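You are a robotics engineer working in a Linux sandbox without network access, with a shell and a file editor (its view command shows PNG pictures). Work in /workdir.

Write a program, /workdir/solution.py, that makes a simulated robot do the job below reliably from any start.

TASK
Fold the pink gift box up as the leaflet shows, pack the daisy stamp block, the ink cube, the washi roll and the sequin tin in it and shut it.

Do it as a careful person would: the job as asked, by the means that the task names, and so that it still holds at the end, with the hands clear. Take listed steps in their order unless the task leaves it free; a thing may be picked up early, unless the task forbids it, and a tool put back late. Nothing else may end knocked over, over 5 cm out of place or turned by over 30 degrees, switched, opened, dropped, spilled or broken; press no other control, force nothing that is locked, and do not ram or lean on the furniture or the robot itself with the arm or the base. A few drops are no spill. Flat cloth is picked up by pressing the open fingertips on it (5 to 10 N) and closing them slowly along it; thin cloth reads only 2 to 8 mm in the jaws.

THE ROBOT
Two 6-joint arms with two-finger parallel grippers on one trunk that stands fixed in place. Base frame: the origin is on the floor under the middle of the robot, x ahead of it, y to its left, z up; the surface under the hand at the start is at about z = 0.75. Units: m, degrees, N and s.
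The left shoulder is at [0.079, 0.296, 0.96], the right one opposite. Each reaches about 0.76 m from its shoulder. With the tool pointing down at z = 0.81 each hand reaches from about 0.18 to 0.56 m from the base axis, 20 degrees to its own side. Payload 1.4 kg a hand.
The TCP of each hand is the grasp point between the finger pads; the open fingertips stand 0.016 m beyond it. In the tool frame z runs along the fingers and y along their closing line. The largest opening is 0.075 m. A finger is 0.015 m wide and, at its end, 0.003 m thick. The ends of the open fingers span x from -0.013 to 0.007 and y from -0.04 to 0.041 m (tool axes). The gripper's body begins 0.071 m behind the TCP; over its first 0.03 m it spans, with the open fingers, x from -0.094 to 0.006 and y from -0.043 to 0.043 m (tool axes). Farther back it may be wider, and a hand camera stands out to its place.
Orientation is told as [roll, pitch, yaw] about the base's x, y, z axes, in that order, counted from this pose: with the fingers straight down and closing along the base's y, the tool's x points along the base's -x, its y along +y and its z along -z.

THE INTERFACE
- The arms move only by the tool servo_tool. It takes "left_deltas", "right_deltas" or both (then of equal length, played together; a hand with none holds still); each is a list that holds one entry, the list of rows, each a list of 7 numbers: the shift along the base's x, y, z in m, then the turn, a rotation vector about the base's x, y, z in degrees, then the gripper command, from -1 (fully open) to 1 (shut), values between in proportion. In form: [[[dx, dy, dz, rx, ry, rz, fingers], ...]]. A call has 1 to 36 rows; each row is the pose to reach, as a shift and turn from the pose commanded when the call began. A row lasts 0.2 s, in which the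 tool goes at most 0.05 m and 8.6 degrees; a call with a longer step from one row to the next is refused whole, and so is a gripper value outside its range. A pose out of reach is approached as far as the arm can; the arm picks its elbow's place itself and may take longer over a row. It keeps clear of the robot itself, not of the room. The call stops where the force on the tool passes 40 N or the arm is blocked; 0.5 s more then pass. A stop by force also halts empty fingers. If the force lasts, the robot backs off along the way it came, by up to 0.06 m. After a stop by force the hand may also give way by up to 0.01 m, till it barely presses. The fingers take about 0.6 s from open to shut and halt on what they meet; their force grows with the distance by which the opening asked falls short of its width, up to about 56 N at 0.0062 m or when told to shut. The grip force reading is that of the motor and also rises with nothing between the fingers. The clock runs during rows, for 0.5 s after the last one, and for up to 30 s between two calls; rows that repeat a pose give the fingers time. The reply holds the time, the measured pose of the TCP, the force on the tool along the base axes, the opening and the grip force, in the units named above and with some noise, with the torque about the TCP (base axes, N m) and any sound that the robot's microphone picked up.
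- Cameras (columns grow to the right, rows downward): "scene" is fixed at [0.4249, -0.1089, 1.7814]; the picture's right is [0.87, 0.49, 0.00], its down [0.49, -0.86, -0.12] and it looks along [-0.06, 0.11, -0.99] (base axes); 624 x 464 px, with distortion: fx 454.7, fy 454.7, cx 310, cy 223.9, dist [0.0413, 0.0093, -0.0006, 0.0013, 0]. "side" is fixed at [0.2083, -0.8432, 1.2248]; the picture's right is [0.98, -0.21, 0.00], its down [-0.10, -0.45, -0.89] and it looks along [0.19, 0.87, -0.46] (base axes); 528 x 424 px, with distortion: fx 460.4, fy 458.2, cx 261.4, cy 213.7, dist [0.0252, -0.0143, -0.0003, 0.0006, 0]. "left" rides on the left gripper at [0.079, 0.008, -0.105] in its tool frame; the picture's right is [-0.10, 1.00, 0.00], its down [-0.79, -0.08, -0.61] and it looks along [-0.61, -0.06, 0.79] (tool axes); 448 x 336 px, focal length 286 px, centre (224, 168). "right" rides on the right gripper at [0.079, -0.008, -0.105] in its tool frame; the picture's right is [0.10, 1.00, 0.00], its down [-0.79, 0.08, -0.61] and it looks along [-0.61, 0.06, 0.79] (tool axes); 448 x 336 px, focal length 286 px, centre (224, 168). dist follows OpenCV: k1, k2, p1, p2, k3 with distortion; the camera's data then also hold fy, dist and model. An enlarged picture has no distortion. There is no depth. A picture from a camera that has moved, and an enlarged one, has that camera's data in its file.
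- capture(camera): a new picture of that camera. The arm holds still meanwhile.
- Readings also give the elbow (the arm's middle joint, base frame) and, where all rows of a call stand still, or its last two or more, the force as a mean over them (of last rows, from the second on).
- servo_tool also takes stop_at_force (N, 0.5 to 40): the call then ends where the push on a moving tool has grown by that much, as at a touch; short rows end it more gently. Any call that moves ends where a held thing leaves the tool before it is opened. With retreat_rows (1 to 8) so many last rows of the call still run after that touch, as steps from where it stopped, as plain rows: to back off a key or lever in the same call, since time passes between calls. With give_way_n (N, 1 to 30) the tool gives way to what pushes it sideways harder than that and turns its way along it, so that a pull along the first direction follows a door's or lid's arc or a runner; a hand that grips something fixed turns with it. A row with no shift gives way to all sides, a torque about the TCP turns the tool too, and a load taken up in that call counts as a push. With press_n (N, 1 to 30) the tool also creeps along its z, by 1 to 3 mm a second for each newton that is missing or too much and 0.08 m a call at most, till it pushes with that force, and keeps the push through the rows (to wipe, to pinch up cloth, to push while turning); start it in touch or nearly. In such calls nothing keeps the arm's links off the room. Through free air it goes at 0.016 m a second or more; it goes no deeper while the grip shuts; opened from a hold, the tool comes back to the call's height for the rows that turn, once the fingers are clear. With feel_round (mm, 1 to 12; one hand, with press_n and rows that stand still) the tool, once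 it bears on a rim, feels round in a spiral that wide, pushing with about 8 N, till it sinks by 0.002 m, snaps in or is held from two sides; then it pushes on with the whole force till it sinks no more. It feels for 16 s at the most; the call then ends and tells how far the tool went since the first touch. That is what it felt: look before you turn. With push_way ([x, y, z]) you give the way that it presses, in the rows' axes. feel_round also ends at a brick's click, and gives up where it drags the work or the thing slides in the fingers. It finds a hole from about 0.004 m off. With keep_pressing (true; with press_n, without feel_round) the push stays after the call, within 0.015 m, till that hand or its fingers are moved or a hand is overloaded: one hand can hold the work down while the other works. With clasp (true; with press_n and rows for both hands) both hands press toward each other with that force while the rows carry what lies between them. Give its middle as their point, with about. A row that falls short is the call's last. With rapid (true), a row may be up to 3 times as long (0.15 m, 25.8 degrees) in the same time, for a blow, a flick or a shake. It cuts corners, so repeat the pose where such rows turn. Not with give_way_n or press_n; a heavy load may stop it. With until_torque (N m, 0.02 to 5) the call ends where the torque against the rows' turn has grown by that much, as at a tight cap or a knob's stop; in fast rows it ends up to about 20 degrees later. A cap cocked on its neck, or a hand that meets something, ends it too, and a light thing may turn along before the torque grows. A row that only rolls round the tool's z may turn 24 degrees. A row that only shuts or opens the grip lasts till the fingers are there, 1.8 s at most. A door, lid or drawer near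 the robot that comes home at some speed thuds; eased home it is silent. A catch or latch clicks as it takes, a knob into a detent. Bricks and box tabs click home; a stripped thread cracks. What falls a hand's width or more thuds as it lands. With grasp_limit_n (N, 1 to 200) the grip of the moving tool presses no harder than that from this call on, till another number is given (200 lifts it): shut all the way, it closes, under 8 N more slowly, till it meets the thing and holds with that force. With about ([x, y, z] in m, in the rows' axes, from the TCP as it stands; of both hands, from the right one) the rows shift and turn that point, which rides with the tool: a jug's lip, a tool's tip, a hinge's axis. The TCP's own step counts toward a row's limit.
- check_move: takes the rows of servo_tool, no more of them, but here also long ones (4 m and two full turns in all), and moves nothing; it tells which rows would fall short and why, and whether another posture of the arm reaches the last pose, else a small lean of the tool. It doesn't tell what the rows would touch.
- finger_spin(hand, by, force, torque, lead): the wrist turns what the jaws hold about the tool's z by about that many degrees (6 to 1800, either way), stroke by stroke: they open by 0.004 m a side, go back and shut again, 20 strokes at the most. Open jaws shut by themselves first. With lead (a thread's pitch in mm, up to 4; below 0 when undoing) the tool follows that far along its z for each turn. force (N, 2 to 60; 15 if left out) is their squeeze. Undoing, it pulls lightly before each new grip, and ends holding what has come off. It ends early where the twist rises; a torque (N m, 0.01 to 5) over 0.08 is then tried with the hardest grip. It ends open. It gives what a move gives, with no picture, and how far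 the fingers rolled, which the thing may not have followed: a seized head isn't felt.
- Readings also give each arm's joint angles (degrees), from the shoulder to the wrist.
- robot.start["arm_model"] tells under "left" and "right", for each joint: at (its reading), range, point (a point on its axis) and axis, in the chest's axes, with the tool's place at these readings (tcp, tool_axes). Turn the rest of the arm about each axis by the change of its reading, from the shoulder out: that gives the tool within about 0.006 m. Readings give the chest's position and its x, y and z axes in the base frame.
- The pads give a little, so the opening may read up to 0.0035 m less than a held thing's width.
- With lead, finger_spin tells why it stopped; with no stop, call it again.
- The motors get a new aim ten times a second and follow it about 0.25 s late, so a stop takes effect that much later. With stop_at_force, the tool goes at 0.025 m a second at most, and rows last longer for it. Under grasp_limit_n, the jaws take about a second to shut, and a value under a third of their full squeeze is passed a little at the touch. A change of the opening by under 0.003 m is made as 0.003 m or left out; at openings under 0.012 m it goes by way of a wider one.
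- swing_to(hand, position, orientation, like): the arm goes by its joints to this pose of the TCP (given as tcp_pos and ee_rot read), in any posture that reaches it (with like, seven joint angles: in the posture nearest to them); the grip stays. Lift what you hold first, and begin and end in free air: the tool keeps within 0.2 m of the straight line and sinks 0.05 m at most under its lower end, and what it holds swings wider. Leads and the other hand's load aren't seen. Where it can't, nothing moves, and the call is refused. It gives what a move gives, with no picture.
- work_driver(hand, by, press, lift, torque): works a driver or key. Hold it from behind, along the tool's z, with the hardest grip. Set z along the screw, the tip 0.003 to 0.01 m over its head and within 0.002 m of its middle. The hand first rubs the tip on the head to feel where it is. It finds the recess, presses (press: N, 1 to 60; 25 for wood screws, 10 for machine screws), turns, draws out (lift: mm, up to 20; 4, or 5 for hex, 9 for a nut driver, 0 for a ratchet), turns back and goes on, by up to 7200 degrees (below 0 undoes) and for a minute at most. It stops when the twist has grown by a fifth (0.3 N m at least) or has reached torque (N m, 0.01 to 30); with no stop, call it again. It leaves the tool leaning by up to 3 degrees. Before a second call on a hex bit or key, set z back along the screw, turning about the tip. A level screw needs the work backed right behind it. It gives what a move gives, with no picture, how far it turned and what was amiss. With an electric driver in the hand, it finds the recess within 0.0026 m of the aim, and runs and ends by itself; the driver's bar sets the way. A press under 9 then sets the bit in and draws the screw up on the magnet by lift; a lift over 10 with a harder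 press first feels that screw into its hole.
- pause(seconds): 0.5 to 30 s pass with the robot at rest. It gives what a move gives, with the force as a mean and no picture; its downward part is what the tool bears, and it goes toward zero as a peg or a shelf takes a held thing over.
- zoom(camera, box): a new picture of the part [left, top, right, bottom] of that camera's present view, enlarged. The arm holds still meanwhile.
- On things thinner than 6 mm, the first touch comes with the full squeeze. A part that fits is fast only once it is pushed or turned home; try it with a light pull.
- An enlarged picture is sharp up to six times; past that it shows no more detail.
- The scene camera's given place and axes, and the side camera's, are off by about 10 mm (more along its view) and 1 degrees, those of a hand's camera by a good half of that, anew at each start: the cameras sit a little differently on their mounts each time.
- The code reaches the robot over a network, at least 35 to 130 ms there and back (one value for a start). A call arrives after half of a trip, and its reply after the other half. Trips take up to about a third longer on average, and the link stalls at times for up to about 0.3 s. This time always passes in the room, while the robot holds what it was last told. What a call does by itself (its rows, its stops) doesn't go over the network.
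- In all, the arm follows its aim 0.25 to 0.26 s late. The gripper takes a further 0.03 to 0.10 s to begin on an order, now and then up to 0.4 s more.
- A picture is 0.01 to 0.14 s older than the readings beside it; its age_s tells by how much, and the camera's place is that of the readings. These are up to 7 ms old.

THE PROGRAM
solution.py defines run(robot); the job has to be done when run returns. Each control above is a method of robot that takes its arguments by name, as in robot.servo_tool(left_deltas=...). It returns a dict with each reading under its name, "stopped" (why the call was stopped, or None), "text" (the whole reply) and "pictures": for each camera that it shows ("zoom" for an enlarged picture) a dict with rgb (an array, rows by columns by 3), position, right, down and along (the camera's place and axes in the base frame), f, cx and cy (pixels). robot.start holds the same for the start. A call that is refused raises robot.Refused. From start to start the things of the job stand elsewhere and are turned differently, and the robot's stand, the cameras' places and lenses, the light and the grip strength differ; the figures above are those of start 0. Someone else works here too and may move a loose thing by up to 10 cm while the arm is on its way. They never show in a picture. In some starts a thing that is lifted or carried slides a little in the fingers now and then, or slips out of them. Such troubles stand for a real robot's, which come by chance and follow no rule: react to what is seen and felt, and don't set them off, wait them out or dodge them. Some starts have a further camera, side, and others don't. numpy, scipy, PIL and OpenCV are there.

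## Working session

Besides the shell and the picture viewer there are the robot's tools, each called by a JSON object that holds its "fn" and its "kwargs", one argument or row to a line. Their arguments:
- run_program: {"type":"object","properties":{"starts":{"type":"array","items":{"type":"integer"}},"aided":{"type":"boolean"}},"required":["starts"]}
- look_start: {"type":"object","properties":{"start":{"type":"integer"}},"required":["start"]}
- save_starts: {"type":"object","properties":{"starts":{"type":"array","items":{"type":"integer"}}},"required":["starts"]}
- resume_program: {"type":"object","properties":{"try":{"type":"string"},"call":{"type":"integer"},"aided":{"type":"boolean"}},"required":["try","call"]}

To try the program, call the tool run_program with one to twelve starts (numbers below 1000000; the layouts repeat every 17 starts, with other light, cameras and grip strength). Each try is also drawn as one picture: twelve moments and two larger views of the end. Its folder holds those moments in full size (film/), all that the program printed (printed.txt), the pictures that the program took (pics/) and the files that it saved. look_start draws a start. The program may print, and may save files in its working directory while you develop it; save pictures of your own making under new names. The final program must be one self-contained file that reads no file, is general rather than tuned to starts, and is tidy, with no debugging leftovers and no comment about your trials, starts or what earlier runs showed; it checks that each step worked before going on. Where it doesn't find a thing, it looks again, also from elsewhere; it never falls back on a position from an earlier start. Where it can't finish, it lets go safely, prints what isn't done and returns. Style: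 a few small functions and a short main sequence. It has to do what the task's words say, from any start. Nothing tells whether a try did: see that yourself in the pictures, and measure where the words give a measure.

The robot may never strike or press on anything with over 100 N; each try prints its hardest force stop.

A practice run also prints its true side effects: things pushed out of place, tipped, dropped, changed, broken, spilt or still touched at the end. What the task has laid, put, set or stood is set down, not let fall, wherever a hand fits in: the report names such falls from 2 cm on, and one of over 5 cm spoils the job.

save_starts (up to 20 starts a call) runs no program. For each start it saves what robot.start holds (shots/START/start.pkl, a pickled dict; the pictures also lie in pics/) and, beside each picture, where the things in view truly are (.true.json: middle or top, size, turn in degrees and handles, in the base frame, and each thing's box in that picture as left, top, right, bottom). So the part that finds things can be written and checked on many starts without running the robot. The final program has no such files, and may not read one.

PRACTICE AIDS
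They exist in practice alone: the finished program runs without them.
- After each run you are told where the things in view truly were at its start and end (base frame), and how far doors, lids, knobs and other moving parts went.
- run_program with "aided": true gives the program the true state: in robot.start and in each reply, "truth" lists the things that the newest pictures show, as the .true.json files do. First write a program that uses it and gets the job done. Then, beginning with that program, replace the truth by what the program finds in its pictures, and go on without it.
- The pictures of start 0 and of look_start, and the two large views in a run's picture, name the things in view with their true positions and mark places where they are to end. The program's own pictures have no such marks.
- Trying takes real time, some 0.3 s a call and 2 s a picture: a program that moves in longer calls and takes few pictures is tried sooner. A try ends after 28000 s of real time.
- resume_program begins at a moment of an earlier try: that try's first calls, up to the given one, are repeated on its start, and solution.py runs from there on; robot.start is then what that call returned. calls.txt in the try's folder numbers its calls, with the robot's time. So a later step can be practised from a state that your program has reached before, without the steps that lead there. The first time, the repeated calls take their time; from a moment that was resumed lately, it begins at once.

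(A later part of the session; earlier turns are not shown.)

```bash
cd /workdir && cat src/c_box.py src/d_eye.py
```

```text
# ---------------------------------------------------------------- the box
# In the box's frame x points to the side that is far from the robot, y to the front wall.

def mirrored(half):
    return half + [(-x, y) for x, y in half[::-1]]


def cut_pattern():
    """Each panel's parent, the way it sticks out, its crease's place that way, its outline."""
    panels = {
        "base": (None, Y, 0, mirrored([(96.5, -86.5), (96.5, 86.5)])),
        "front": ("base", Y, 86.5, mirrored([(97.7, 86.5), (97.7, 134.7)])),
        "top": ("front", Y, 134.7, mirrored([(93.5, 134.7), (93.5, 141.3)])),
        "inner": ("top", Y, 141.3, mirrored([(93.5, 141.3), (91, 186.5), (70, 186.5),
                                             (70, 189.3), (36, 189.3), (36, 186.5)])),
        "back": ("base", -Y, 86.5, mirrored([(96.5, -134.7), (96.5, -86.5)])),
        "lid": ("back", -Y, 134.7, mirrored([(92.3, -297.5), (92.3, -134.7)])),
        "flap": ("lid", -Y, 297.5, mirrored([(76, -336.5), (87.5, -297.5)])),
    }
    for s, which in ((1, "far"), (-1, "near")):
        side = f"{which} side"
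        for name, parent, out, crease, outline in (
                ("side", "base", s * X, 96.5, [(96.5, -83.3), (144.5, -83.3), (144.5, 83.3), (96.5, 83.3)]),
                ("front ear", side, Y, 83.3,
                 [(99.5, 83.3), (142.6, 83.3), (142.6, 122), (133, 142.3), (99.5, 142.3)]),
                ("back ear", side, -Y, 83.3,
                 [(99.5, -138.3), (133, -138.3), (142.6, -119), (142.6, -83.3), (99.5, -83.3)]),
                ("wing", "lid", s * X, 92.3, [(92.3, -290), (132, -274.5), (132, -184), (125, -170),
                                              (116, -156), (105, -145.5), (92.3, -140)])):
            panels[f"{which} {name}"] = (parent, out, crease, [(s * x, y) for x, y in outline][::s])
    return panels


PANELS = cut_pattern()
SLOTS = [[(a, 77.5), (a, 81.7), (b, 81.7), (b, 77.5)] for a, b in ((35, 71.2), (-71.2, -35))]
HALF_CARD = 1.5


def inside(outline, points):
    a = np.array(outline)
    d, y = np.roll(a, -1, 0) - a, points[:, 1, None] - a[:, 1]
    crossed = ((y < 0) != (y < d[:, 1])) & (points[:, 0, None] < a[:, 0] + y * d[:, 0] / (d[:, 1] + 1e-9))
    return crossed.sum(1) % 2 == 1


def rim_points():
    """Points round all panels: place, outward normal, panel number, whether the edge is cut."""
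    outlines = [panel[3] for panel in PANELS.values()]
    found = []
    for number, outline in [*enumerate(outlines), *((0, slot) for slot in SLOTS)]:
        corners = np.c_[outline, np.zeros(len(outline))]
        for a, edge in zip(corners, np.roll(corners, -1, 0) - corners):
            n = int(norm(edge) / 4)
            found += [(a + edge * (k + 0.5) / n, np.cross(edge, Z) / norm(edge), number) for k in range(n)]
    points, normals, numbers = map(np.array, zip(*found))
    beyond = sum(inside(outline, points + 0.2 * normals).astype(int) for outline in outlines + SLOTS)
    return points, normals, numbers, beyond != 1


RIM, RIM_NORMAL, RIM_PANEL, RIM_CUT = rim_points()


def panel_poses(place, angles):
    poses = {None: place @ pose(HALF_CARD * Z)}
    for name, (parent, out, crease, _) in PANELS.items():
        poses[name] = poses[parent] @ about(crease * out, np.cross(out, Z), angles[name])
    return np.array([poses[name] for name in PANELS])


# ---------------------------------------------------------------- seeing

class View:
    """A picture, with the place of its camera and maps for finding the card's edges."""

    def __init__(self, picture, camera):
        self.rgb, self.camera = picture["rgb"], camera
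        self.focal, self.centre = picture["f"], np.array([picture["cx"], picture["cy"]])
        r, g, b = cv2.GaussianBlur(self.rgb.astype(np.float32), (0, 0), 0.7).transpose(2, 0, 1)
        self.tint = 0.65 * r + 0.35 * b - g
        self.pink = self.tint / (g + 20)
        dark = cv2.morphologyEx(np.uint8(r < 62), cv2.MORPH_OPEN, np.ones((7, 7)))
        self.clear = 1 - cv2.dilate(dark, np.ones((9, 9))).astype(np.float32)

    def pixels(self, points):
        """Where points given in the camera's frame appear."""
        return points[..., :2] / np.maximum(points[..., 2:], 1) * self.focal + self.centre

    def nearest_edges(self, pixels, normals, reach):
        """How far along each normal the pink ends; nan where it does not."""
        t = np.arange(-reach - 3, reach + 3.1, 0.5)
        line = pixels[:, None] + normals[:, None] * t[:, None]
        tint, pink, clear = (sample(image, line) for image in (self.tint, self.pink, self.clear))
        drop = 1 - (0.6 * tint[:, 8:-4] + 0.4 * tint[:, 10:-2]) / np.maximum(tint[:, 2:-10], 1)
        slope = tint[:, 4:-8] - tint[:, 8:-4]
        good = (slope >= np.roll(slope, 1, 1)) & (slope > np.roll(slope, -1, 1)) & (slope > 2)
        good &= (pink[:, :-12] > 0.1) & (clear[:, 6:-6] + clear[:, 12:] > 1.99) & (drop > 0.3)
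        merit = good * (1 + np.minimum(drop, 0.8) - 0.5 * abs(t[6:-6]) / reach)
        near = merit.argmax(1)[:, None] + np.arange(3, 9)
        weight = np.take_along_axis(np.maximum(-np.diff(tint), 1e-6), near, 1)
        return np.where(good.any(1), (weight * t[near]).sum(1) / weight.sum(1) + 0.25, np.nan)


def sample(image, pixels):
    return cv2.remap(image, np.float32(pixels - 0.5), None, cv2.INTER_LINEAR)


def on_rim(poses, offset=0):
    """The rim points on the faces that the camera sees; poses and points are in its frame."""
    facing = -np.sign((poses[:, :3, 2] * poses[:, :3, 3]).sum(1))
    points = RIM + offset + HALF_CARD * facing[RIM_PANEL, None] * Z
    return np.einsum("nij,nj->ni", poses[RIM_PANEL, :3, :3], points) + poses[RIM_PANEL, :3, 3]


def card_depth(poses, points):
    """At what fraction of the way to each point the line of sight first meets card."""
    depth = np.full(len(points), np.inf)
    for back, panel in zip(inv(poses), PANELS.values()):
        rays = points @ back[:3, :3].T
        t = (np.sign(back[2, 3]) * HALF_CARD - back[2, 3]) / (rays[:, 2] + 1e-9)
        met = (t > 0) & inside(panel[3], back[:3, 3] + rays * t[:, None])
        depth[met] = np.minimum(depth, t)[met]
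    return depth


def measure_edges(view, poses, reach):
    """The rim points that should show as an edge: number, pixel, normal, offset of the edge seen."""
    points, outer = on_rim(poses), on_rim(poses, 4 * RIM_NORMAL)
    pixels = view.pixels(points)
    normals = (view.pixels(on_rim(poses, np.cross(Z, RIM_NORMAL))) - pixels) @ [[0, -1], [1, 0]]
    normals /= norm(normals, axis=1)[:, None] + 1e-9
    width = ((view.pixels(outer) - pixels) * normals).sum(1)
    normals *= np.sign(width)[:, None]
    cut_shows = RIM_CUT & (((outer - points) * points).sum(1) < -norm(points, axis=1))
    shown = (card_depth(poses, points) > 1 - 2 / norm(points, axis=1)) & (points[:, 2] > 30)
    shown &= (cut_shows | np.isinf(card_depth(poses, outer))) & (abs(width) > 0.5)
    shown = np.flatnonzero(shown & (sample(view.clear, pixels[None])[0] > 0.99))
    offsets = view.nearest_edges(pixels[shown], normals[shown], reach) if len(shown) else np.zeros(0)
    return shown, pixels[shown], normals[shown], offsets


def fit_edges(views, model, spread, x, reaches):
    """Fit x so that model(x), the panel poses in each view's frame, lies on the edges seen.

    Returns x, its remaining uncertainty, and the edges met less half of those missed.
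    """
    for reach in reaches:
        now, moved = model(x), [model(x + 0.01 * e) for e in np.eye(len(x))]
        J, offsets = [], []
        for k, view in enumerate(views):
            shown, pixels, normals, offset = measure_edges(view, now[k], reach)
            J.append([((view.pixels(on_rim(m[k])[shown]) - pixels) * normals).sum(1) * 100 for m in moved])
            offsets.append(offset)
        J, offsets, step = np.hstack(J).T, np.nan_to_num(np.hstack(offsets), nan=1e4), 0 * x
        for sharpness in range(2, 8):
            weight = (2 / reach / (1 + ((offsets - J @ step) * sharpness / reach) ** 2)) ** 2
            known = J.T @ (J * weight[:, None]) + np.diag(spread ** -2.0)
            step = np.linalg.solve(known, J.T @ (weight * offsets) - x / spread ** 2)
        x = x + step
    met = abs(offsets - J @ step) < 1.5
    return x, np.sqrt(np.diag(inv(known))), met.sum() - 0.5 * (~met).sum()


CELL = 4
GRID = np.stack(np.meshgrid(np.arange(0, 900, CELL), np.arange(-800, 600, CELL), [0], indexing="ij"), -1)[:, :, 0]


def from_above(view, image, height, grid=GRID):
    return sample(image, view.pixels(apply(inv(view.camera), grid + height * Z)))


class Bench:
    """The robot's arms and cameras, and what is known of the box."""

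    def __init__(self, robot):
        self.robot, self.left, self.right = robot, Arm(robot, "left"), Arm(robot, "right")
        self.left.other, self.right.other = self.right, self.left
        self.scene, self.scene_fix = robot.start["pictures"]["scene"], np.eye(4)
        self.place, self.angles = np.eye(4), dict.fromkeys(PANELS, 0.0)

    def scene_view(self, points=None):
        """An undistorted picture from the scene camera, enlarged to the given points."""
        size = np.array(self.scene["rgb"].shape[1::-1])
        corners = np.array([0 * size, size])
        if points is not None:
            whole = View(self.scene, self.scene_fix @ stated_pose(self.scene))
            pixels = whole.pixels(apply(inv(whole.camera), points))
            corners = np.clip([pixels.min(0) - 25, pixels.max(0) + 25], [[0], [40]], [size - 40, size])
        picture = self.robot.zoom(camera="scene", box=corners.astype(int).ravel().tolist())["pictures"]["zoom"]
        return View(picture, self.scene_fix @ stated_pose(picture))

    def hand_view(self, arm):
        picture = self.robot.capture(camera=arm.name)["pictures"][arm.name]
        q = arm.solve(stated_pose(picture) @ inv(arm.mount), arm.q, False)[0]
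        view = View(picture, arm.true_camera(q, arm.way, arm.errors))
        view.posture = q, arm.way
        return view

    def crease(self, name):
        """A frame on a panel's crease: x points into the parent panel, z out of its inner face."""
        parent, out, distance, _ = PANELS[name]
        T = panel_poses(self.place, self.angles)[list(PANELS).index(parent)]
        return T @ pose(distance * out, np.c_[-out, np.cross(out, Z), Z])

    def look(self, arm, guesses=({},), loose=()):
        """Measure where the box lies and how far the guessed and the loose creases are folded."""
        views = [self.scene_view(on_rim(panel_poses(self.place, self.angles))), self.hand_view(arm)]
        names = [*guesses[0], *loose]
        spread = np.r_[20, 20, 8, [15] * len(names), [1.5] * 3, [0.3] * 3, 1, 1]
        keep('look', views=[(v.rgb, v.focal, v.centre, v.camera) for v in views], place=self.place, angles=dict(self.angles), guesses=guesses, loose=loose, truth=self.robot.truth)  #dev

        def unpack(x, guess):
            angles = {**self.angles, **guess}
            angles.update({name: angles[name] + change for name, change in zip(names, x[3:])})
            return self.place @ pose((x[0], x[1], 0), turn(Z, x[2])), angles

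        def attempt(guess):
            def model(x):
                poses = panel_poses(*unpack(x, guess))
                return [inv(views[0].camera @ pose((*x[-2:], 0))) @ poses,
                        inv(views[1].camera @ nudge(x[-8:-2])) @ poses]
            return *fit_edges(views, model, spread, 0 * spread, (30, 20, 12, 7, 4, 3)), guess

        x, doubt, score, guess = max(map(attempt, guesses), key=lambda result: result[2])
        if score < 60:
            raise Stuck("the box is not seen as it should be")
        self.place, self.angles = unpack(x, guess)
        report(self, names, score, x, doubt)  #dev


def find_blank(bench):
    """Find the flat blank from above, and true the scene camera up on it."""
    view = bench.scene_view()
    seen = np.float32(from_above(view, view.pink, 3) > 0.15)
    seen -= 0.5 * from_above(view, view.clear, 3)
    patch = GRID[:175, :175] - GRID[87, 87]
    matches = []
    for yaw in range(-180, 180, 4):
        points = patch.reshape(-1, 3) @ turn(Z, yaw)
        shape = np.any([inside(panel[3], points) for panel in PANELS.values()], 0)
        overlap = cv2.filter2D(seen, -1, np.float32(shape).reshape(175, 175), borderType=cv2.BORDER_CONSTANT)
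        matches.append((overlap.max(), yaw, overlap.argmax()))
    _, yaw, cell = max(matches)
    rough = pose(GRID.reshape(-1, 3)[cell], turn(Z, yaw))
    view = bench.scene_view(apply(rough, RIM))

    def place(x):
        return rough @ pose((x[0], x[1], 0), turn(Z, x[2]))

    x, _, score = fit_edges([view], lambda x: [inv(view.camera @ nudge(x[3:])) @ panel_poses(place(x), bench.angles)],
                            np.r_[50, 50, 20, 10, 10, 20, 1, 1, 0.5], np.zeros(9), (20, 12, 7, 4, 3, 3))
    log('blank', place(x)[:2, 3], yaw, x, score)  #dev
    if score < 150:
        raise Stuck("the flat box was not found")
    bench.place, bench.scene_fix = place(x), view.camera @ nudge(x[3:]) @ inv(view.camera) @ bench.scene_fix


def true_mount(views, mount):
    """Where the camera sits on the hand, from where it sees the corners of the open fingertips."""
    corners = np.array([[6.4, -38.7, 15], [6.4, 38.7, 15]])
    red = np.float32(np.percentile([view.rgb[..., 0] for view in views], 60, axis=0))
    window = np.stack(np.meshgrid(np.arange(-35, 35, 0.25), np.arange(-45, 45, 0.25)), -1)

    def expected(x):
        return views[0].pixels(apply(inv(pose(x[:3], turn(Z, x[3])) @ mount), corners))

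    seen = []
    for pixel in expected(np.zeros(4)):
        patch = sample(red, pixel + window)
        parts = cv2.connectedComponents(np.uint8(patch < (patch[-1].min() + np.median(patch[:40])) / 2))[1]
        finger = parts == parts[-1, patch[-1].argmin()]
        top = finger.any(1).argmax()
        seen.append(pixel + [window[top, finger[top + 6], 0].mean(), window[top, 0, 1]])
    x = least_squares(lambda x: (expected(x) - seen).ravel(), np.zeros(4)).x
    log('mount', x)  #dev
    return pose(x[:3], turn(Z, x[3])) @ mount


def calibrate(bench, arm, viewpoints):
    """Learn from views of the flat blank how far the arm's readings are off."""
    flat, views = panel_poses(bench.place, bench.angles), []
    for at, R in viewpoints:
        arm.travel(np.eye(4), at, R, 75, height=90)
        views.append(bench.hand_view(arm))
    arm.mount = true_mount(views, arm.mount)

    def refit(errors, count, reaches):
        def model(x):
            return [inv(arm.true_camera(*view.posture, x)) @ flat for view in views[:count]]
        errors, _, score = fit_edges(views[:count], model, ERROR_SPREAD, errors, reaches)
        return score, tuple(errors)

    wrist_errors = [np.r_[0, 0, 0, a, b, np.zeros(19)] for a in (-5, 0, 5) for b in (-4, 0, 4)]
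    score, errors = max(refit(errors, 2, (40, 30, 20, 12, 7, 4)) for errors in wrist_errors)
    for count in range(3, len(views) + 1):
        score, errors = refit(np.array(errors), count, (25, 12, 6, 3))
        log(score, end=' ')  #dev
    log('cal', arm.name, np.array(errors))  #dev
    if score < 70 * len(views):
        raise Stuck(f"the {arm.name} hand could not be trued up")
    arm.errors = np.array(errors)


# Log ratios red/green and green/blue, counted from those of the table.
COLOURS = {"table": (0, 0), "board": (0.14, 0.26), "card": (0.36, -0.08), "card in shade": (0.6, 0.05),
           "daisy stamp block": (0.28, 0.32), "sequin tin": (0.07, 0.5),
           "ink cube": (-0.36, -0.42), "washi roll": (-0.33, 0.4)}
# Width of each thing, and how far down from its top it keeps its colour.
THINGS = {"daisy stamp block": (45, 14), "ink cube": (34, 9), "washi roll": (46, 19), "sequin tin": (42, 0)}
SQUARE, TOP = ("daisy stamp block", "ink cube"), 28


def colour_mask(view, name):
    logs = np.log(cv2.GaussianBlur(np.float32(view.rgb), (0, 0), 0.8) + 8)
    ratios = logs[..., :2] - logs[..., 1:]

    def commonest(colour):
        lit = ratios[view.clear > 0]
        for spread in (0.12, 0.08, 0.06, 0.04, 0.04):
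            colour = np.median([colour, *lit[norm(lit - colour, axis=1) < spread][::20]], axis=0)
        return colour

    ratios -= commonest((0.05, 0.09))
    ratios *= np.clip(norm(COLOURS["board"]) / norm(commonest(COLOURS["board"])), 0.8, 1.3)
    nearest = np.argmin([norm(ratios - colour, axis=2) for colour in COLOURS.values()], 0)
    return np.float32(nearest == list(COLOURS).index(name))


def find_thing(view, name):
    """The pose of a thing's foot, or None where it is not seen whole."""
    width, depth = THINGS[name]
    mask = colour_mask(view, name)
    cell = cv2.blur(from_above(view, mask, TOP), (width // CELL,) * 2).argmax()
    patch = (GRID[:121, :121] - GRID[60, 60]) / CELL + GRID.reshape(-1, 3)[cell]
    foot = np.ones(patch.shape[:2], np.uint8)
    for height in (TOP, TOP - depth):
        seen = cv2.blur(from_above(view, mask, height, patch), (3, 3)) > 0.5
        seen = cv2.morphologyEx(np.uint8(seen), cv2.MORPH_CLOSE, np.ones((9, 9)))
        outlines = cv2.findContours(seen, cv2.RETR_EXTERNAL, cv2.CHAIN_APPROX_NONE)[0]
        if not outlines:
            return None
        foot *= cv2.fillConvexPoly(0 * seen, cv2.convexHull(max(outlines, key=len)), 1)
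    if not 0.5 < foot.sum() / width ** 2 < 1.35:
        return None
    points = patch[foot > 0]
    return pose(points.mean(0), turn(Z, cv2.minAreaRect(np.float32(points[:, :2]))[2]))
```

```bash
cd /workdir && cat src/e_steps.py
```

```text
# ---------------------------------------------------------------- the job

GENTLE = 14  # squeeze on the things that are packed


def viewpoints(bench, arm, targets):
    """Hand poses, varied in all joints, from which its camera looks at points of the blank."""
    for k, (out, sideways, spin) in enumerate([(10, 0, 0), (15, -20, 50), (20, 0, 90), (5, 25, 40),
                                               (-10, 0, 0), (15, 20, -50), (20, 0, -90), (5, -25, -40)]):
        target = apply(bench.place, (0, targets[k % len(targets)], 0))
        dx, dy, _ = target - arm.points[0]
        for more in range(0, 40, 5):
            R = turn(Z, np.degrees(np.arctan2(dy, dx))) @ turn(Y, -out - more) @ turn(X, sideways) @ turn(Z, spin) @ DOWN
            camera, sight = R @ (82, 0, -122) + 100 * Z, R @ (-0.5, 0, 0.87)
            at = target - camera + sight * camera[2] / sight[2] + 100 * Z
            if at[0] > 230 and arm.solve(pose(at, R) @ inv(TIPS), arm.home)[1] < 1:
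                yield at, R
                break


def prepare(bench):
    bench.left.park()
    bench.right.park()
    find_blank(bench)
    true_box(bench)  #dev
    for arm, targets in ((bench.right, (-130, 60, 90)), (bench.left, (100, 130))):
        calibrate(bench, arm, viewpoints(bench, arm, targets))
        arm.park()


def stroke(bench, arm, name, length, along, spin, over, roll=40, near=False):
    """Stand one finger on the parent panel, clamp the free edge with the other and roll the hand."""
    def tilted(degrees):
        return turn(Y, degrees) @ turn(Z, spin) @ DOWN

    angle, inner = bench.angles[name], -np.sign(spin)
    flat = angle < 10
    foot = min(70 - length * cos(angle) - HALF_CARD * sin(angle), 5 if near else 0.75 * length)
    arm.travel(bench.crease(name), (foot - 20 * (name == "front" or not flat), along, 10), tilted(-2.8 if flat else 2), 58 if near else 75, inner, height=0 if arm.near else 80)
    arm.go((foot, along, 10), pace=6)
    arm.settle()
    arm.touch()
    show(bench, arm, 'touch')  #dev
    foot = arm.at()[0]

    def span(tilt):
        rise = min(length * sin(angle) + foot * sin(tilt), 0.98 * length)
        return foot * cos(tilt) + np.sqrt(length ** 2 - rise ** 2)

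    if flat:
        arm.finger = 0.3 * inner
        if near:
            foot = 1
            arm.go(grip=length + foot, rows=4, squeeze=40)
            show(bench, arm, 'slid')  #dev
            arm.gap = arm.opening()
        arm.go(push=-22 * Z)
        arm.go(grip=span(0) - 16, rows=4, squeeze=15)
        arm.q, arm.gap, arm.finger = arm.joints(), arm.opening(), inner
    else:
        arm.plan(push=-22 * Z).go(gap=span(0))
    show(bench, arm, 'clamp')  #dev
    for tilt in np.linspace(0, roll, 11)[1:]:
        arm.plan(R=tilted(tilt), gap=span(tilt), grip=span(tilt) - 8)
    arm.play(squeeze=15)
    show(bench, arm, 'roll')  #dev
    if angle > 35 and over:
        arm.go(gap=foot * sin(over) / sin(over - roll), grip=foot * sin(over) / sin(over - roll), rows=6, squeeze=20)
        show(bench, arm, 'shut', 60)  #dev
        if arm.opening() < 28:
            bench.robot.pause(seconds=15)
            show(bench, arm, 'held')  #dev
    arm.go(gap=75, push=-8 * Z)
    arm.plan(push=0 * Z).go((foot, along, 60), tilted(0))
    show(bench, arm, 'off')  #dev


def raise_side(bench, name):
    arm = bench.right
    s = 1 if name == "near side" else -1
    arm.near = False
    for _ in range(5):
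        if bench.angles[name] > 82:
            return
        stroke(bench, arm, name, 48, -30 * s, 90 * s, 160)
        arm.near = True
        bench.look(arm, [{name: angle} for angle in range(0, 106, 15)])
    raise Stuck(f"the {name} would not stand up")


def from_end(sv, tilt=20):
    """The hand closes across the box and leans toward the front (sv = 1) or the back."""
    return turn(X, -tilt * sv) @ turn(Z, -90 * sv) @ DOWN


def hold(bench, arm, at, R, gap=60):
    """Press the card to the table with both open fingertips."""
    arm.travel(bench.place, (*at, 10), R, gap)
    arm.touch()
    arm.go(push=-27 * Z)
    show(bench, arm, 'hold')  #dev


def fold_ear(bench, arm, su, sv, over):
    """Sweep an ear round with one finger and pinch it toward its side wall."""
    out, inward, reach = sv * Y, -su * X, 42
    hinge = np.array([96.5 * su, 83.3 * sv, 16]) + 6 * out
    start = hinge + reach * out - 30 * inward
    R = arm.first_reachable(bench.place, [start - 12 * inward + 50 * Z, hinge + reach * (0.3 * inward - 0.8 * out)],
                            (turn(Y, -lean) @ turn(Z, spin * sv) @ turn(Y, 21) @ DOWN
                             for lean in range(0, 40, 4) for spin in range(90, 60, -5)))
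    start -= abs(R[0, 2]) * 25 * inward
    backing = hinge * [1, 1, 3] - 20 * out
    arm.travel(bench.place, start, R, 12, su * sv, height=85)
    arm.settle(2)
    show(bench, arm, 'start %s' % rotvec(R @ DOWN).round())  #dev
    for angle in np.linspace(0, over, 11):
        tip = hinge + reach * (cos(angle - 2) * out + sin(angle - 2) * inward)
        outside = backing - np.interp(angle, (120, over), (22, 3)) * inward
        arm.plan(tip, gap=abs((tip - outside) @ R[:, 1]),
                 push=1.5 * (cos(min(angle, 90)) * inward - sin(angle) * out), pace=8)
        if round(angle / over * 10) in (10,): arm.play(); show(bench, arm, round(angle), 0)  #dev
    arm.play()
    bench.robot.pause(seconds=10)
    arm.plan(hinge + 5 * out + 45 * inward, gap=70, push=0 * Z).go(hinge + 25 * out + 45 * inward + 55 * Z)
    show(bench, arm, 'off')  #dev


def ears(bench, sv):
    cheat(bench); bench.left.adrift = bench.right.adrift = True  #dev
    arm, other = (bench.left, bench.right)[::sv]
    arm.park()
    hold(bench, other, (0, -118 * sv), from_end(-sv))
    for su in (-1, 1):
        fold_ear(bench, arm, su, sv, 145)
    arm.park()


def carry(bench, arm, at, R, goal):
    """Take the box by a standing wall and slide it to a new place."""
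    arm.travel(bench.place, at, R, 45, height=80)
    arm.settle(2)
    arm.go(gap=3, grip=0, squeeze=20)
    show(bench, arm, 'took')  #dev
    arm.frame = bench.place = goal
    arm.go(at, R, grip=0, pace=8, squeeze=20)
    arm.plan(gap=45).go(np.add(at, 45 * Z))
    show(bench, arm, 'put')  #dev


def fold_over(bench, arm, name, length, along, spin, over):
    """Stand one finger clear of a raised panel and lay the panel over with the other."""
    foot = min(57, 70 - length * cos(bench.angles[name]))
    reach = 0.63 * foot

    def across(angle):
        x, z = foot + reach * cos(angle) + np.interp(angle, (125, 150), (1.5, 4)), reach * sin(angle) - HALF_CARD * (1 + cos(angle))
        return dict(R=turn(Y, np.degrees(np.arctan2(z, x))) @ turn(Z, spin) @ DOWN, gap=min(75, np.hypot(x, z)))

    upright = turn(Y, 6) @ turn(Z, spin) @ DOWN
    arm.travel(bench.crease(name), (foot - 15, along, 10), upright, 75, -np.sign(spin), height=80)
    arm.go((foot, along, 10), pace=6)
    arm.settle()
    arm.touch()
    foot = arm.at()[0]
    arm.plan(push=-27 * Z)
    for angle in np.linspace(bench.angles[name] - 5, over, 14):
        arm.plan(**across(angle))
    arm.play(squeeze=20)
    show(bench, arm, 'over', 60)  #dev
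    bench.robot.pause(seconds=15)
    show(bench, arm, 'held')  #dev
    arm.go(gap=75, push=-8 * Z)
    arm.plan(push=0 * Z).go((foot - 10, along, 65), upright)
    show(bench, arm, 'off')  #dev


def sides_over(bench):
    for name, s in (("near side", 1), ("far side", -1)):
        cheat(bench); bench.left.adrift = bench.right.adrift = True  #dev
        fold_over(bench, bench.right, name, 48, -30 * s, 90 * s, 155)


def lift_front(bench):
    pass
    cheat(bench); bench.right.near = False  #dev
    carry(bench, bench.right, (-96.5, -20, 25), turn(Z, 90) @ DOWN, pose((395, -220, 0), turn(Z, -12))); cheat(bench)  #dev


def lift_top(bench):
    cheat(bench); bench.right.near = False  #dev
    stroke(bench, bench.right, "top", 51.8, -15, 90, 0, 50)
    cheat(bench)  #dev


def toward(degrees):
    return cos(degrees) * Y + sin(degrees) * Z


def lean(degrees):
    return turn(X, -degrees) @ turn(Y, -22) @ DOWN


def roll_front(bench):
    arm, hinge = bench.left, np.array([-20, 86.5, HALF_CARD])
    hold(bench, bench.right, (-20, -40), turn(X, 22) @ DOWN, 4)
    cheat(bench)  #dev
    arm.travel(bench.place, hinge + (0, 114, 8), lean(50), 0, -1)
    arm.settle()
    arm.go(hinge + (0, 78, 7), pace=6)
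    show(bench, arm, 'under', 60)  #dev
    limits, before = dict(least=(-1.5, -6, -16), most=(1.5, 1, 5)), 0 * Z
    for front in range(0, 91, 9):
        at = hinge + 48.2 * toward(front) + 30 * toward(front + 35) + 4 * toward(front - 55)
        push = 2.5 * toward(front + 100)
        arm.follow(at, gap=np.interp(front, (45, 90), (0, 50)), more=push - before, **limits)
        before = push
        if front % 18 == 0: show(bench, arm, (front, (arm.push @ arm.frame[:3, :3]).round().astype(int).tolist()))  #dev
    limits["most"] = 1.5, -2.5, 0
    for over in range(133, 246, 8):
        at = hinge + 48.2 * Z + 6.6 * toward(min(over, 185)) + 30 * toward(over) + 3 * toward(over - 90)
        tilt = np.interp(over, (115, 150, 185, 245), (50, 45, 33, 0))
        gap = (89 + np.interp(over, (115, 150, 185), (15, 6, 0)) - at[1]) / cos(tilt)
        push = -3.5 * Y - np.interp(over, (115, 180, 200, 245), (2, 5, 8, 4)) * Z
        arm.follow(at, lean(tilt), gap, push - before, **limits)
        before = push
        show(bench, arm, (over, (arm.push @ arm.frame[:3, :3]).round().astype(int).tolist()))  #dev
    arm.go((hinge[0], 78.5, 20), gap=10, push=-6 * Z, grip=0, rows=10, squeeze=35)
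    show(bench, arm, 'squeezed')  #dev
    remarks(bench.robot.pause(seconds=5))
    show(bench, arm, 'held')  #dev
    arm.go(grip=0, push=-20 * Z, squeeze=15)
    show(bench, arm, 'down')  #dev


def lid_flaps(bench):
    arm = bench.right
    bench.left.go(push=0 * Z, grip=0, squeeze=15); bench.left.finger = 0; bench.left.go(gap=40); bench.left.park(); cheat(bench)  #dev
    carry(bench, arm, (-96.5, -20, 25), turn(Z, 90) @ DOWN, pose((395, -200, 0))); arm.near = False
    for name, s in (("near wing", 1), ("far wing", -1)):
        for _ in range(2):
            cheat(bench)  #dev
            stroke(bench, arm, name, 39.7, -225 * s, -90 * s, 0)
        cheat(bench)  #dev
        fold_over(bench, arm, name, 39.7, -225 * s, -90 * s, 163)
    for _ in range(2):
        cheat(bench)  #dev
        stroke(bench, arm, "flap", 39, 15, -90, 0)
    cheat(bench)  #dev


def hold_front(bench):
    arm = bench.left
    arm.travel(bench.place, (0, 82, 62), lean(45), 40, -1)
    arm.settle()
    arm.touch()
    arm.go(push=-12 * Z)
    show(bench, arm, 'hold', 70)  #dev


def on_lid(back, lid, along, under=0):
    """A point of the lid, so far along from its hinge and under its middle plane."""
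    out = 180 - back - lid
    return HALF_CARD * Z - 86.5 * Y + 48.2 * toward(180 - back) + along * toward(out) + under * toward(out - 90)


def raise_back(bench):
    arm, flap = bench.right, bench.angles["flap"]
    fold_over(bench, arm, "far wing", 39.7, 225, 90, 163); cheat(bench)  #dev
    carry(bench, arm, (-96.5, -20, 25), turn(Z, 90) @ DOWN, pose((385, -150, 0)))
    cheat(bench)  #dev
    hold_front(bench)

    def grip(back, depth=20):
        return (on_lid(back, 0, 162.8 + depth * cos(flap), depth * sin(flap)),
                lean(flap + 0.8 * back - 85))

    arm.travel(bench.place, *grip(0, 50), 30)
    arm.go(*grip(0))
    arm.settle(2)
    arm.go(gap=3, grip=0, rows=4, squeeze=20)
    show(bench, arm, 'took', 70)  #dev
    for back in range(10, 91, 10):
        arm.plan(*grip(back), push=1.2 * toward(90 - back), grip=0)
    arm.play(squeeze=20)
    show(bench, arm, 'up', 200)  #dev
    bench.robot.pause(seconds=12)
    for back in (80, 70, 60, 52):
        arm.plan(*grip(back), push=0 * Z, grip=0)
    arm.play(squeeze=20)
    arm.plan(gap=30).go(*grip(52, 60))
    show(bench, arm, 'off')  #dev


def reaching(heading):
    """The hand leans out along a heading and closes across it."""
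    return turn(Z, heading) @ turn(Y, -25) @ DOWN


def locate(bench, name):
    """Look for a thing from above, again with the arm out of the way, then from the hand."""
    def views():
        yield bench.scene_view()
        bench.left.park()
        yield bench.scene_view()
        for x, y, heading in ((420, 280, 0), (480, 100, -25), (350, 50, -45), (380, -80, -70)):
            bench.left.travel(np.eye(4), (x, y, 170), turn(Z, heading) @ turn(Y, -35) @ DOWN, 75)
            yield bench.hand_view(bench.left)

    for view in views():
        thing = find_thing(view, name)
        if thing is not None:
            return thing
    raise Stuck(f"the {name} was not found")


def pick(bench, name, thing):
    """Take a thing up in the left hand; tell whether it is held."""
    arm, width = bench.left, THINGS[name][0]

    def grasp(thing):
        at = thing[:3, 3] + 13 * Z
        dx, dy, _ = at - arm.points[0]
        easy, yaw = np.degrees(np.arctan2(dy, dx)) - 10, rotvec(thing[:3, :3])[2]
        headings = yaw + np.arange(-180, 180, 90 if name in SQUARE else 10)
        return at, arm.first_reachable(np.eye(4), [at, at + 60 * Z], map(reaching, headings[np.argsort(abs(headings - easy))]))

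    at, R = grasp(thing)
    arm.travel(np.eye(4), at + 55 * Z - 10 * R[:, 2], R, 75)
    thing = find_thing(bench.hand_view(arm), name)
    log(name, at, thing is not None and thing[:3, 3], [apply(bench.to_mine, world(t['centre'])) for t in bench.robot.truth if t['name'] == name])  #dev
    if thing is None or norm(thing[:2, 3] - at[:2]) > 25:
        return False
    at, R = grasp(thing)
    arm.plan(at + 35 * Z, R, min(75, width + 28)).go(at, pace=8)
    arm.settle(2.5)
    arm.go(gap=width, grip=0, rows=6, squeeze=GENTLE)
    show(bench, arm, 'took')  #dev
    arm.go(at + 62 * Z, grip=0, squeeze=GENTLE)
    return arm.opening() > 15


def pack(bench, name, spot):
    arm, R = bench.left, reaching(-90)
    for _ in range(7):
        thing = locate(bench, name)
        if (abs(apply(inv(bench.place), thing[:3, 3])[:2]) < (85, 72)).all():
            return
        if pick(bench, name, thing):
            arm.frame = bench.place
            arm.go((*spot, 75), R, grip=0, pace=18, squeeze=GENTLE)
            if arm.opening() > 15:
                arm.plan((*spot, 20), grip=0).go((*spot, 7), grip=0, push=-2 * Z, pace=4, squeeze=GENTLE)
                show(bench, arm, 'down')  #dev
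                arm.go(grip=0, push=0 * Z, squeeze=GENTLE)
                arm.plan(gap=arm.opening() + 14, rows=3).go((*spot, 80))
    raise Stuck(f"the {name} is not in the box")


def pack_all(bench):
    bench.right.park()
    for name, spot in zip(THINGS, ((-42, -32), (42, -32), (-42, 24), (42, 24))):
        pack(bench, name, spot)
    show(bench, bench.left, 'packed', 150, 'scene', (0, 0, 0))  #dev


def shut_lid(bench):
    left, right = bench.left, bench.right
    cheat(bench)  #dev
    first = bench.angles["back"]
    right.travel(bench.place, on_lid(first, 0, 200, -30), lean(-55), 0, 1, height=230)
    right.go(on_lid(first, 0, 140, -15))
    for back in np.linspace(first, 90, 5):
        right.plan(on_lid(back, 0, np.interp(back, (65, 90), (140, 100)), -2), push=toward(90 - back))
    right.play()
    show(bench, right, 'upright')  #dev
    before = 1.0 * Y
    for lid in range(6, 61, 6):
        push = 2 * toward(-lid)
        right.follow(on_lid(90, lid, 90, -2), lean(lid / 3 - 55), more=push - before, least=(-1, -1, -6), most=(1, 3.5, 1))
        before = push
        show(bench, right, lid, 150 * (lid == 60))  #dev
    left.plan(push=0 * Z).plan((0, 130, 80)).go((0, 130, 165), lean(10), 75)
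    show(bench, left, 'let go')  #dev
    left.plan(on_lid(90, 50, 140, -2)).go(on_lid(90, 65, 140, -2), push=-1 * Z, pace=6)
    show(bench, left, 'on lid')  #dev
    right.plan(push=0 * Z).plan(on_lid(90, 60, 80, -30)).plan((0, -125, 70), turn(X, 10) @ DOWN)
    right.go((-15, -125, 10), DOWN)
    right.go((-15, -103, 8), pace=5)
    right.settle()
    right.touch()
    right.go(push=-27 * Z)
    show(bench, right, 'backstop', 150)  #dev


def tuck(bench):
    left, right = bench.left, bench.right
    left.finger, before = 1, -1 * Z
    for lid, flap, along in [(67, flap, 143) for flap in range(45, 106, 10)] + [(71, 105, 142), (75, 105, 138), (78, 103, 133), (80, 100, 128)]:
        tip = on_lid(90, lid, 164.3 + 21 * cos(flap), 21 * sin(flap))
        _, y, z = on_lid(90, lid, along, -2) - tip
        push = -np.interp(flap, (45, 95), (0, 5)) * toward(90 - lid) - 2 * Z
        left.follow(tip, lean(np.degrees(np.arctan2(z, -y))), np.hypot(y, z), push - before, least=(0, -8, -8), most=(0, 0, 1))
        before = push
        show(bench, left, (lid, flap, (left.push @ left.frame[:3, :3]).round().astype(int).tolist()))  #dev
    for y in (-3, -1.5, 0):
        left.go((0, 76, 55), lean(25), 42, push=(0, y, -4))
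        show(bench, left, 'eased', 60, 'scene')  #dev
    left.go((0, 83, 51), lean(15), 48)
    show(bench, left, 'released', 60, 'scene')  #dev
    left.go(R=lean(-3), push=-12 * Z)
    show(bench, left, 'pressed')  #dev
    remarks(bench.robot.pause(seconds=15))
    right.park()
    left.park()
    remarks(bench.robot.pause(seconds=5))
    show(bench, left, 'end', 150, at=(0, 0, 30))  #dev
    show(bench, left, 'end', 150, 'scene', at=(0, 0, 30))  #dev


STEPS = [("prepare", prepare), ("near", lambda b: raise_side(b, "near side")), ("far", lambda b: raise_side(b, "far side")), ("over", sides_over), ("lift", lift_front), ("back ears", lambda b: ears(b, -1)), ("front ears", lambda b: ears(b, 1)), ("top", lift_top), ("front", roll_front), ("latch", None), ("flaps", lid_flaps), ("back", raise_back), ("shut", shut_lid), ("tuck", tuck)]
```

```bash
cd /workdir && cat src/dev.py exp.py mk.py v.sh off.py
```

```text
import pickle, time, base64, zlib, traceback
_log = open('log.txt', 'w'); _rows = open('rows.txt', 'w'); _t0 = time.time(); _kept = [0]
np.set_printoptions(linewidth=220, suppress=True, precision=1)
def log(*a, **k): print(*a, file=_log, flush=True, **k)
def keep(name, **data):
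    _kept[0] += 1
    if KEEP: pickle.dump(data, open('%s_%03d.pkl' % (name, _kept[0]), 'wb'))
def remarks(r):
    extra = [l for l in r['text'].split('\n') if not l.startswith(('time', 'left_', 'right_', 'chest', 'stops so far', 'left joints', 'right joints'))]
    if extra: log('TEXT', extra)
def short(n): return ''.join(w[0] for w in n.split()) if ' ' in n else n
def true_angles(robot):
    out = {}
    for t in robot.truth:
        if 'now' in t:
            n = t['name'].replace('pink gift box ', '').replace('right', 'near').replace('left', 'far').replace('lid ', '').replace(' wall', '').replace('wall ', '')
            out[n] = t['now']
    return out
def true_box(b):
    t = [t for t in b.robot.truth if t['name'] == 'pink gift box']
    if not t: return None
    T = pose(world(t[0]['centre']) - 1.5 * Z, turn(Z, t[0]['yaw'] - 180))
    if not hasattr(b, 'to_mine'): b.to_mine = b.place @ inv(T)
    d = between(np.eye(4), inv(b.place) @ b.to_mine @ T)
    return np.r_[d[[0, 1, 2, 5]], t[0]['tilt']].round().astype(int)
def cheat(b):
    b.robot.capture(camera='scene')
    b.angles.update({k: v for k, v in true_angles(b.robot).items() if k in b.angles})
    t = [t for t in b.robot.truth if t['name'] == 'pink gift box']
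    b.place = b.to_mine @ pose(world(t[0]['centre']) * [1, 1, 0], turn(Z, t[0]['yaw'] - 180)); b.place[2, 3] = 0
    log('cheat', b.place[:2, 3], rotvec(b.place[:3, :3])[2].round(), ' '.join('%s:%.0f' % (short(k), v) for k, v in b.angles.items() if abs(v) > 1))
def report(b, names, score, x, doubt):
    ta = true_angles(b.robot)
    log('  look', b.place[:2, 3].round(), round(rotvec(b.place[:3, :3])[2], 1), 'sc', int(score), 'off', true_box(b), ' '.join('%s %.0f(%s)' % (short(n), b.angles[n], ta.get(n, '?')) for n in names))
def show(b, arm, tag='', half=0, cam='side', at=None):
    p = arm.at(); F = arm.frame[:3, :3].T
    if half and PICS:
        c = b.robot.cams.get(cam) or b.robot.cams['scene']; cam = cam if cam in b.robot.cams else 'scene'
        d = apply(inv(stated_pose(c)), apply(arm.frame, p + 10 * Z if at is None else at)); x, y = d[:2] / d[2] * c['f'] + [c['cx'], c['cy']]; w = half / d[2] * c['f']; H, W = c['shape']
        try: b.robot.zoom(camera=cam, box=[int(max(0, x - w)), int(max(0, y - w * H / W)), int(min(W, x + w)), int(min(H, y + w * H / W))]); _kept[0] += 1; cv2.imwrite('s_%03d.png' % _kept[0], cv2.putText(b.robot.last['pictures']['zoom']['rgb'][..., ::-1].copy(), str(tag), (5, 35), 0, 1.2, (0, 255, 255), 2))
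        except b.robot.Refused as e: log(e)
    log(tag, arm.name[0], p.round().astype(int), 'e', (p - arm.aim()[:3, 3]).round().astype(int), 'F', (F @ arm.read('ft_force')).round().astype(int), 'Ty%.1f' % (F @ arm.read('torque'))[1], 'o%.0f/%.0f' % (arm.opening(), arm.read('grasp_force')),
        'box', true_box(b), ' '.join('%s:%.0f' % (short(k), v) for k, v in sorted(true_angles(b.robot).items()) if abs(v - b.robot.shown.get(k, 0)) > 0.9))
    b.robot.shown.update({k: v for k, v in true_angles(b.robot).items() if abs(v - b.robot.shown.get(k, 0)) > 0.9})
class Spy:
    def __init__(s, robot):
        s.r = robot; s.start = robot.start; s.Refused = robot.Refused; s.n = 0; s.truth = robot.start.get('truth', []); s.shown = {}
        s.cams = {k: {**{a: b for a, b in v.items() if a != 'rgb'}, 'shape': v['rgb'].shape[:2]} for k, v in robot.start.get('pictures', {}).items()}
    def __getattr__(s, k):
        def f(**a):
            s.n += 1; prev = s.__dict__.get('last', {}); s.last = getattr(s.r, k)(**a)
            if k == 'servo_tool':
                h = 'left' if 'left_deltas' in a else 'right'
                print(s.n, h, s.last['time'], s.last['stopped'], '\n', np.array(a[h + '_deltas'][0]) * [1e3, 1e3, 1e3, 1, 1, 1, 1], '\n', *[s.last[h + '_' + x] for x in ('tcp_pos', 'ee_rot', 'joint angles', 'ft_force')], file=_rows, flush=True)
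            pass; s.truth = s.last.get('truth') or s.truth; s.time = s.last.get('time', s.__dict__.get('time', 0)); return s.last
        return f
def save(b, i):
    arm = lambda a: {**a.__dict__, 'robot': None, 'other': None, 'reply': {k: v for k, v in a.reply.items() if k.startswith(('left', 'right'))}}
    d = {**b.__dict__, 'robot': (b.robot.n, b.robot.cams), 'left': arm(b.left), 'right': arm(b.right), 'scene': {**b.scene, 'rgb': 0 * b.scene['rgb']}}
    open('ck_%d.txt' % i, 'w').write('%d\n' % b.robot.n + base64.b64encode(zlib.compress(pickle.dumps(d))).decode())
def run(robot):
    robot = Spy(robot)
    if STATE:
        d = pickle.loads(zlib.decompress(base64.b64decode(STATE))); b = Bench.__new__(Bench); b.__dict__.update(d); robot.n, robot.cams = d['robot']; b.robot = robot
        for h in ('left', 'right'): a = Arm.__new__(Arm); a.__dict__.update(d[h]); a.robot = robot; a.low[2] = 38; setattr(b, h, a); a.__dict__.setdefault('last_row', (a.command, 1 - a.gap / 37.5)); a.__dict__.setdefault('squeeze', 25)
        b.left.other, b.right.other = b.right, b.left; b.left.reply = b.right.reply = robot.start if 'left_tcp_pos' in robot.start else b.left.reply
    else: b = Bench(robot)
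    for i, (name, step) in list(enumerate(STEPS))[FIRST:LAST + 1]:
        try: step(b)
        except Exception as e: log('FAILED', name, repr(e), traceback.format_exc()[-500:] if not isinstance(e, Stuck) else ''); break
        save(b, i + 1); log('== done', i, name, 'call', robot.n, 'sim', round(robot.time), 'real', round(time.time() - _t0))
def exp(b):
    arm = b.right; left, right = b.left, b.right
    if FIRST == 20:
        cheat(b); pack_all(b); save(b, 21)
    cheat(b)
    first = b.angles["back"]
    def hooked(tilt): return np.array([0, 78.4, 51.2]) - 10 * toward(90 - tilt), lean(tilt), (10.5 + 10 * sin(tilt)) / cos(tilt)
    hold_front(b)
    right.travel(b.place, on_lid(first, 0, 190, -20), lean(-55), 0, 1, height=230)
    right.go(on_lid(first, 0, 150, -8))
    for back in np.linspace(first, 90, 7):
        right.plan(on_lid(back, 0, np.interp(back, (34, 65, 90), (150, 135, 100)), -2), push=toward(90 - back))
    right.play()
    before = 1.0 * Y
    for lid in [*range(6, 55, 6), *range(57, 82, 3)]:
        push = 2 * toward(-lid)
        right.follow(on_lid(90, lid, 100, -2), lean(lid / 3 - 55), more=push - before, least=(0, -1, -7), most=(0, 5, 1))
        before = push
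        if lid == 57: show(b, right); left.go(push=0 * Z); left.plan(*hooked(45), pace=5).go(*hooked(33)); show(b, left, 'horn')
        if lid > 50 or lid in (12, 30): show(b, right, (lid, (right.push @ right.frame[:3, :3]).round().astype(int).tolist()), 0); lid > 60 and show(b, left)
        if right.at()[2] - right.aim()[2, 3] > 8: raise Stuck('jam')
    show(b, left, 'horn')
    left.go(hooked(33)[0] + 70 * toward(55), pace=6)
    show(b, right, 'left off')
    right.go(on_lid(90, 90, 100, -2), push=-10 * Z, pace=4)
    show(b, right, 'pressed', 150)
    remarks(b.robot.pause(seconds=15))
    right.go(push=0 * Z); show(b, right, 'eased')
    right.go(right.aim()[:3, 3] + 90 * Z)
    show(b, right, 'up')
    remarks(b.robot.pause(seconds=15))
    show(b, right, 'end', 150, at=(0, 0, 30))
    remarks(b.robot.pause(seconds=30))
    show(b, right, 'later')
#!/usr/bin/env python3
"""mk.py first last [run]  : dev build ; mk.py final"""
import sys,glob,os
src=''.join(open(f).read() for f in sorted(glob.glob('/workdir/src/[a-z]_*.py')))
if sys.argv[1]=='final':
    src=''.join(l for l in src.splitlines(True) if not l.rstrip().endswith('#dev'))
else:
    a,b=int(sys.argv[1]),int(sys.argv[2]); state=''
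    if a:
        d=glob.glob(f'/workdir/runs/{sys.argv[3]}*')[0]; n,state=open(f'{d}/ck_{a}.txt').read().split('\n'); print('resume',os.path.basename(d),n)
    src+=f"\nFIRST,LAST,STATE,PICS,KEEP={a},{b},{state!r},{os.environ.get('PICS',1)},{os.environ.get('KEEP',1)}\n"+open('/workdir/src/dev.py').read()
if os.environ.get('EXP'): src+=open('/workdir/exp.py').read()+'\nSTEPS=[("exp",exp)]*(FIRST+1)\n'
compile(src,'solution.py','exec'); open('/workdir/solution.py','w').write(src)
#!/bin/bash
# v.sh cols width [run]  : log + montage of s_*.png
rm -f /tmp/m0.png; d=$(ls -d /workdir/runs/${3}*|tail -1); echo $d; cat $d/log.txt; ls $d/s_*.png >/dev/null 2>&1 && python3 /workdir/mont.py /tmp/m0.png ${1:-6} ${2:-260} $d/s_*.png
exit 0
import glob,pickle
exec(''.join(l for f in sorted(glob.glob('/workdir/src/[a-z]_*.py')) for l in open(f) if not l.rstrip().endswith('#dev')))
from PIL import Image
np.set_printoptions(linewidth=200,suppress=True,precision=1)
class Fake:
    def __init__(s,i): s.start=pickle.load(open(f'/workdir/shots/{i}/start.pkl','rb'))
def draw(view,poses,reach=4,z=1):
    im=cv2.resize(view.rgb,None,fx=z,fy=z); sh,px,n,o=measure_edges(view,poses,reach)
    for p,d in zip(px,o): cv2.circle(im,tuple((p*z).astype(int).tolist()),1,(0,255,0) if abs(d)<1.5 else (0,0,255),-1)
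    return im
def grid(ims,cols,w=None):
    if w: ims=[cv2.resize(i,(w,int(w*.75)),interpolation=cv2.INTER_AREA) for i in ims]
    ims=ims+[0*ims[0]]*(-len(ims)%cols); Image.fromarray(np.vstack([np.hstack(ims[k:k+cols]) for k in range(0,len(ims),cols)])).save('/tmp/m0.png')
import zlib,base64
def load(run,i):
    d=pickle.loads(zlib.decompress(base64.b64decode(open(glob.glob(f'/workdir/runs/{run}*/ck_{i}.txt')[0]).read().split('\n')[1]))); b=Bench.__new__(Bench); b.__dict__.update(d)
    for h in ('left','right'): a=Arm.__new__(Arm); a.__dict__.update(d[h]); setattr(b,h,a)
    return b
def dry(b):
    """make the bench run without a robot: ideal tracking"""
    class R:
        def pause(s,**k): pass
    b.robot=R()
    def play(s,*a,**k):
        s.trace=getattr(s,'trace',[])+[r[0] for r in s.rows]; s.rows=[]
    Arm.play=play; Arm.joints=lambda s:s.q.copy(); Arm.opening=lambda s:s.gap
    def touch(s):
        p=s.aim()[:3,3]; p[2]=3; s.go(p)
    Arm.touch=touch
    for a in (b.left,b.right): a.adrift=False; a.low[2]=38; a.robot=b.robot
    return b
import json
def truth(i):
    out={}
    for f in glob.glob(f'/workdir/shots/{i}/pics/*.true.json'):
        t=json.load(open(f)); out.update({x['name']:x for x in (t if isinstance(t,list) else t['things'])})
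    return out
```

View /workdir/start0/pics/000_scene.png

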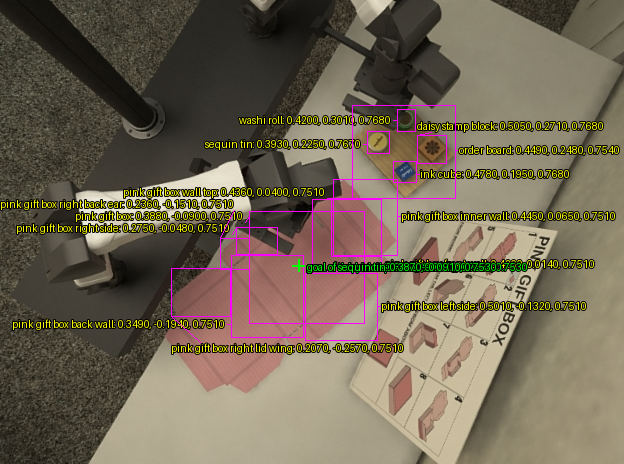

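```bash
cd /workdir && ls runs | tail -8 && ls pics | head && cat runs/075*/log.txt && ls runs/075*/ && ls runs/00[0-3]*/ | head -60
```

```text
068_start9
069_start9
070_start9
071_start9
072_start9
073_start9
074_start9
075_start9
cheat [ 387.3 -155.4] -1.0 front:90 top:82 inner:97 back:30 flap:70 fs:89 ffe:77 fbe:87 fw:97 ns:90 nfe:90 nbe:87 nw:96
daisy stamp block [490.1 193.5  13. ] [485.  193.7   0. ] [array([488.6, 197.2,  18.5])]
took l [486 192  11] e [ 1 -2 -2] F [-1  0  2] Ty0.0 o45/13 box [-4  6  0  1  0] fs:89 fw:97 flap:70 front:90 inner:97 nbe:87 nw:96 top:82
down l [-48 -29   6] e [-6  3 -1] F [1 1 7] Ty-0.0 o45/13 box [-5  5  0  1  0] back:30 fbe:86 ns:90
ink cube [486.2 115.7  13. ] [480.9 114.8   0. ] [array([486.3, 117.2,  18.5])]
took l [481 114  10] e [ 0 -1 -3] F [0 0 3] Ty0.1 o34/10 box [-5  5  0  1  0] 
IK short left 4 [ 48.5  62.6  41.   46.6  79.1 -24.4]
IK short left 9 [ 49.6  62.9  41.   44.4  77.9 -27.3]
IK short left 15 [ 50.7  63.3  41.   42.1  76.7 -30.2]
IK short left 21 [ 51.8  63.7  41.   39.8  75.5 -33.1]
FAILED exp Stuck('the left hand cannot reach') 
calls.txt
film
film.png
log.txt
pics
printed.txt
rows.txt
solution.py
runs/002_start10/:
calls.txt
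film
film.png
pics
printed.txt
solution.py

runs/003_start9/:
calls.txt
film
film.png
pics
printed.txt
solution.py
```

```bash
cd /workdir && ./mk.py 0 0
```

```text
(no output)
```

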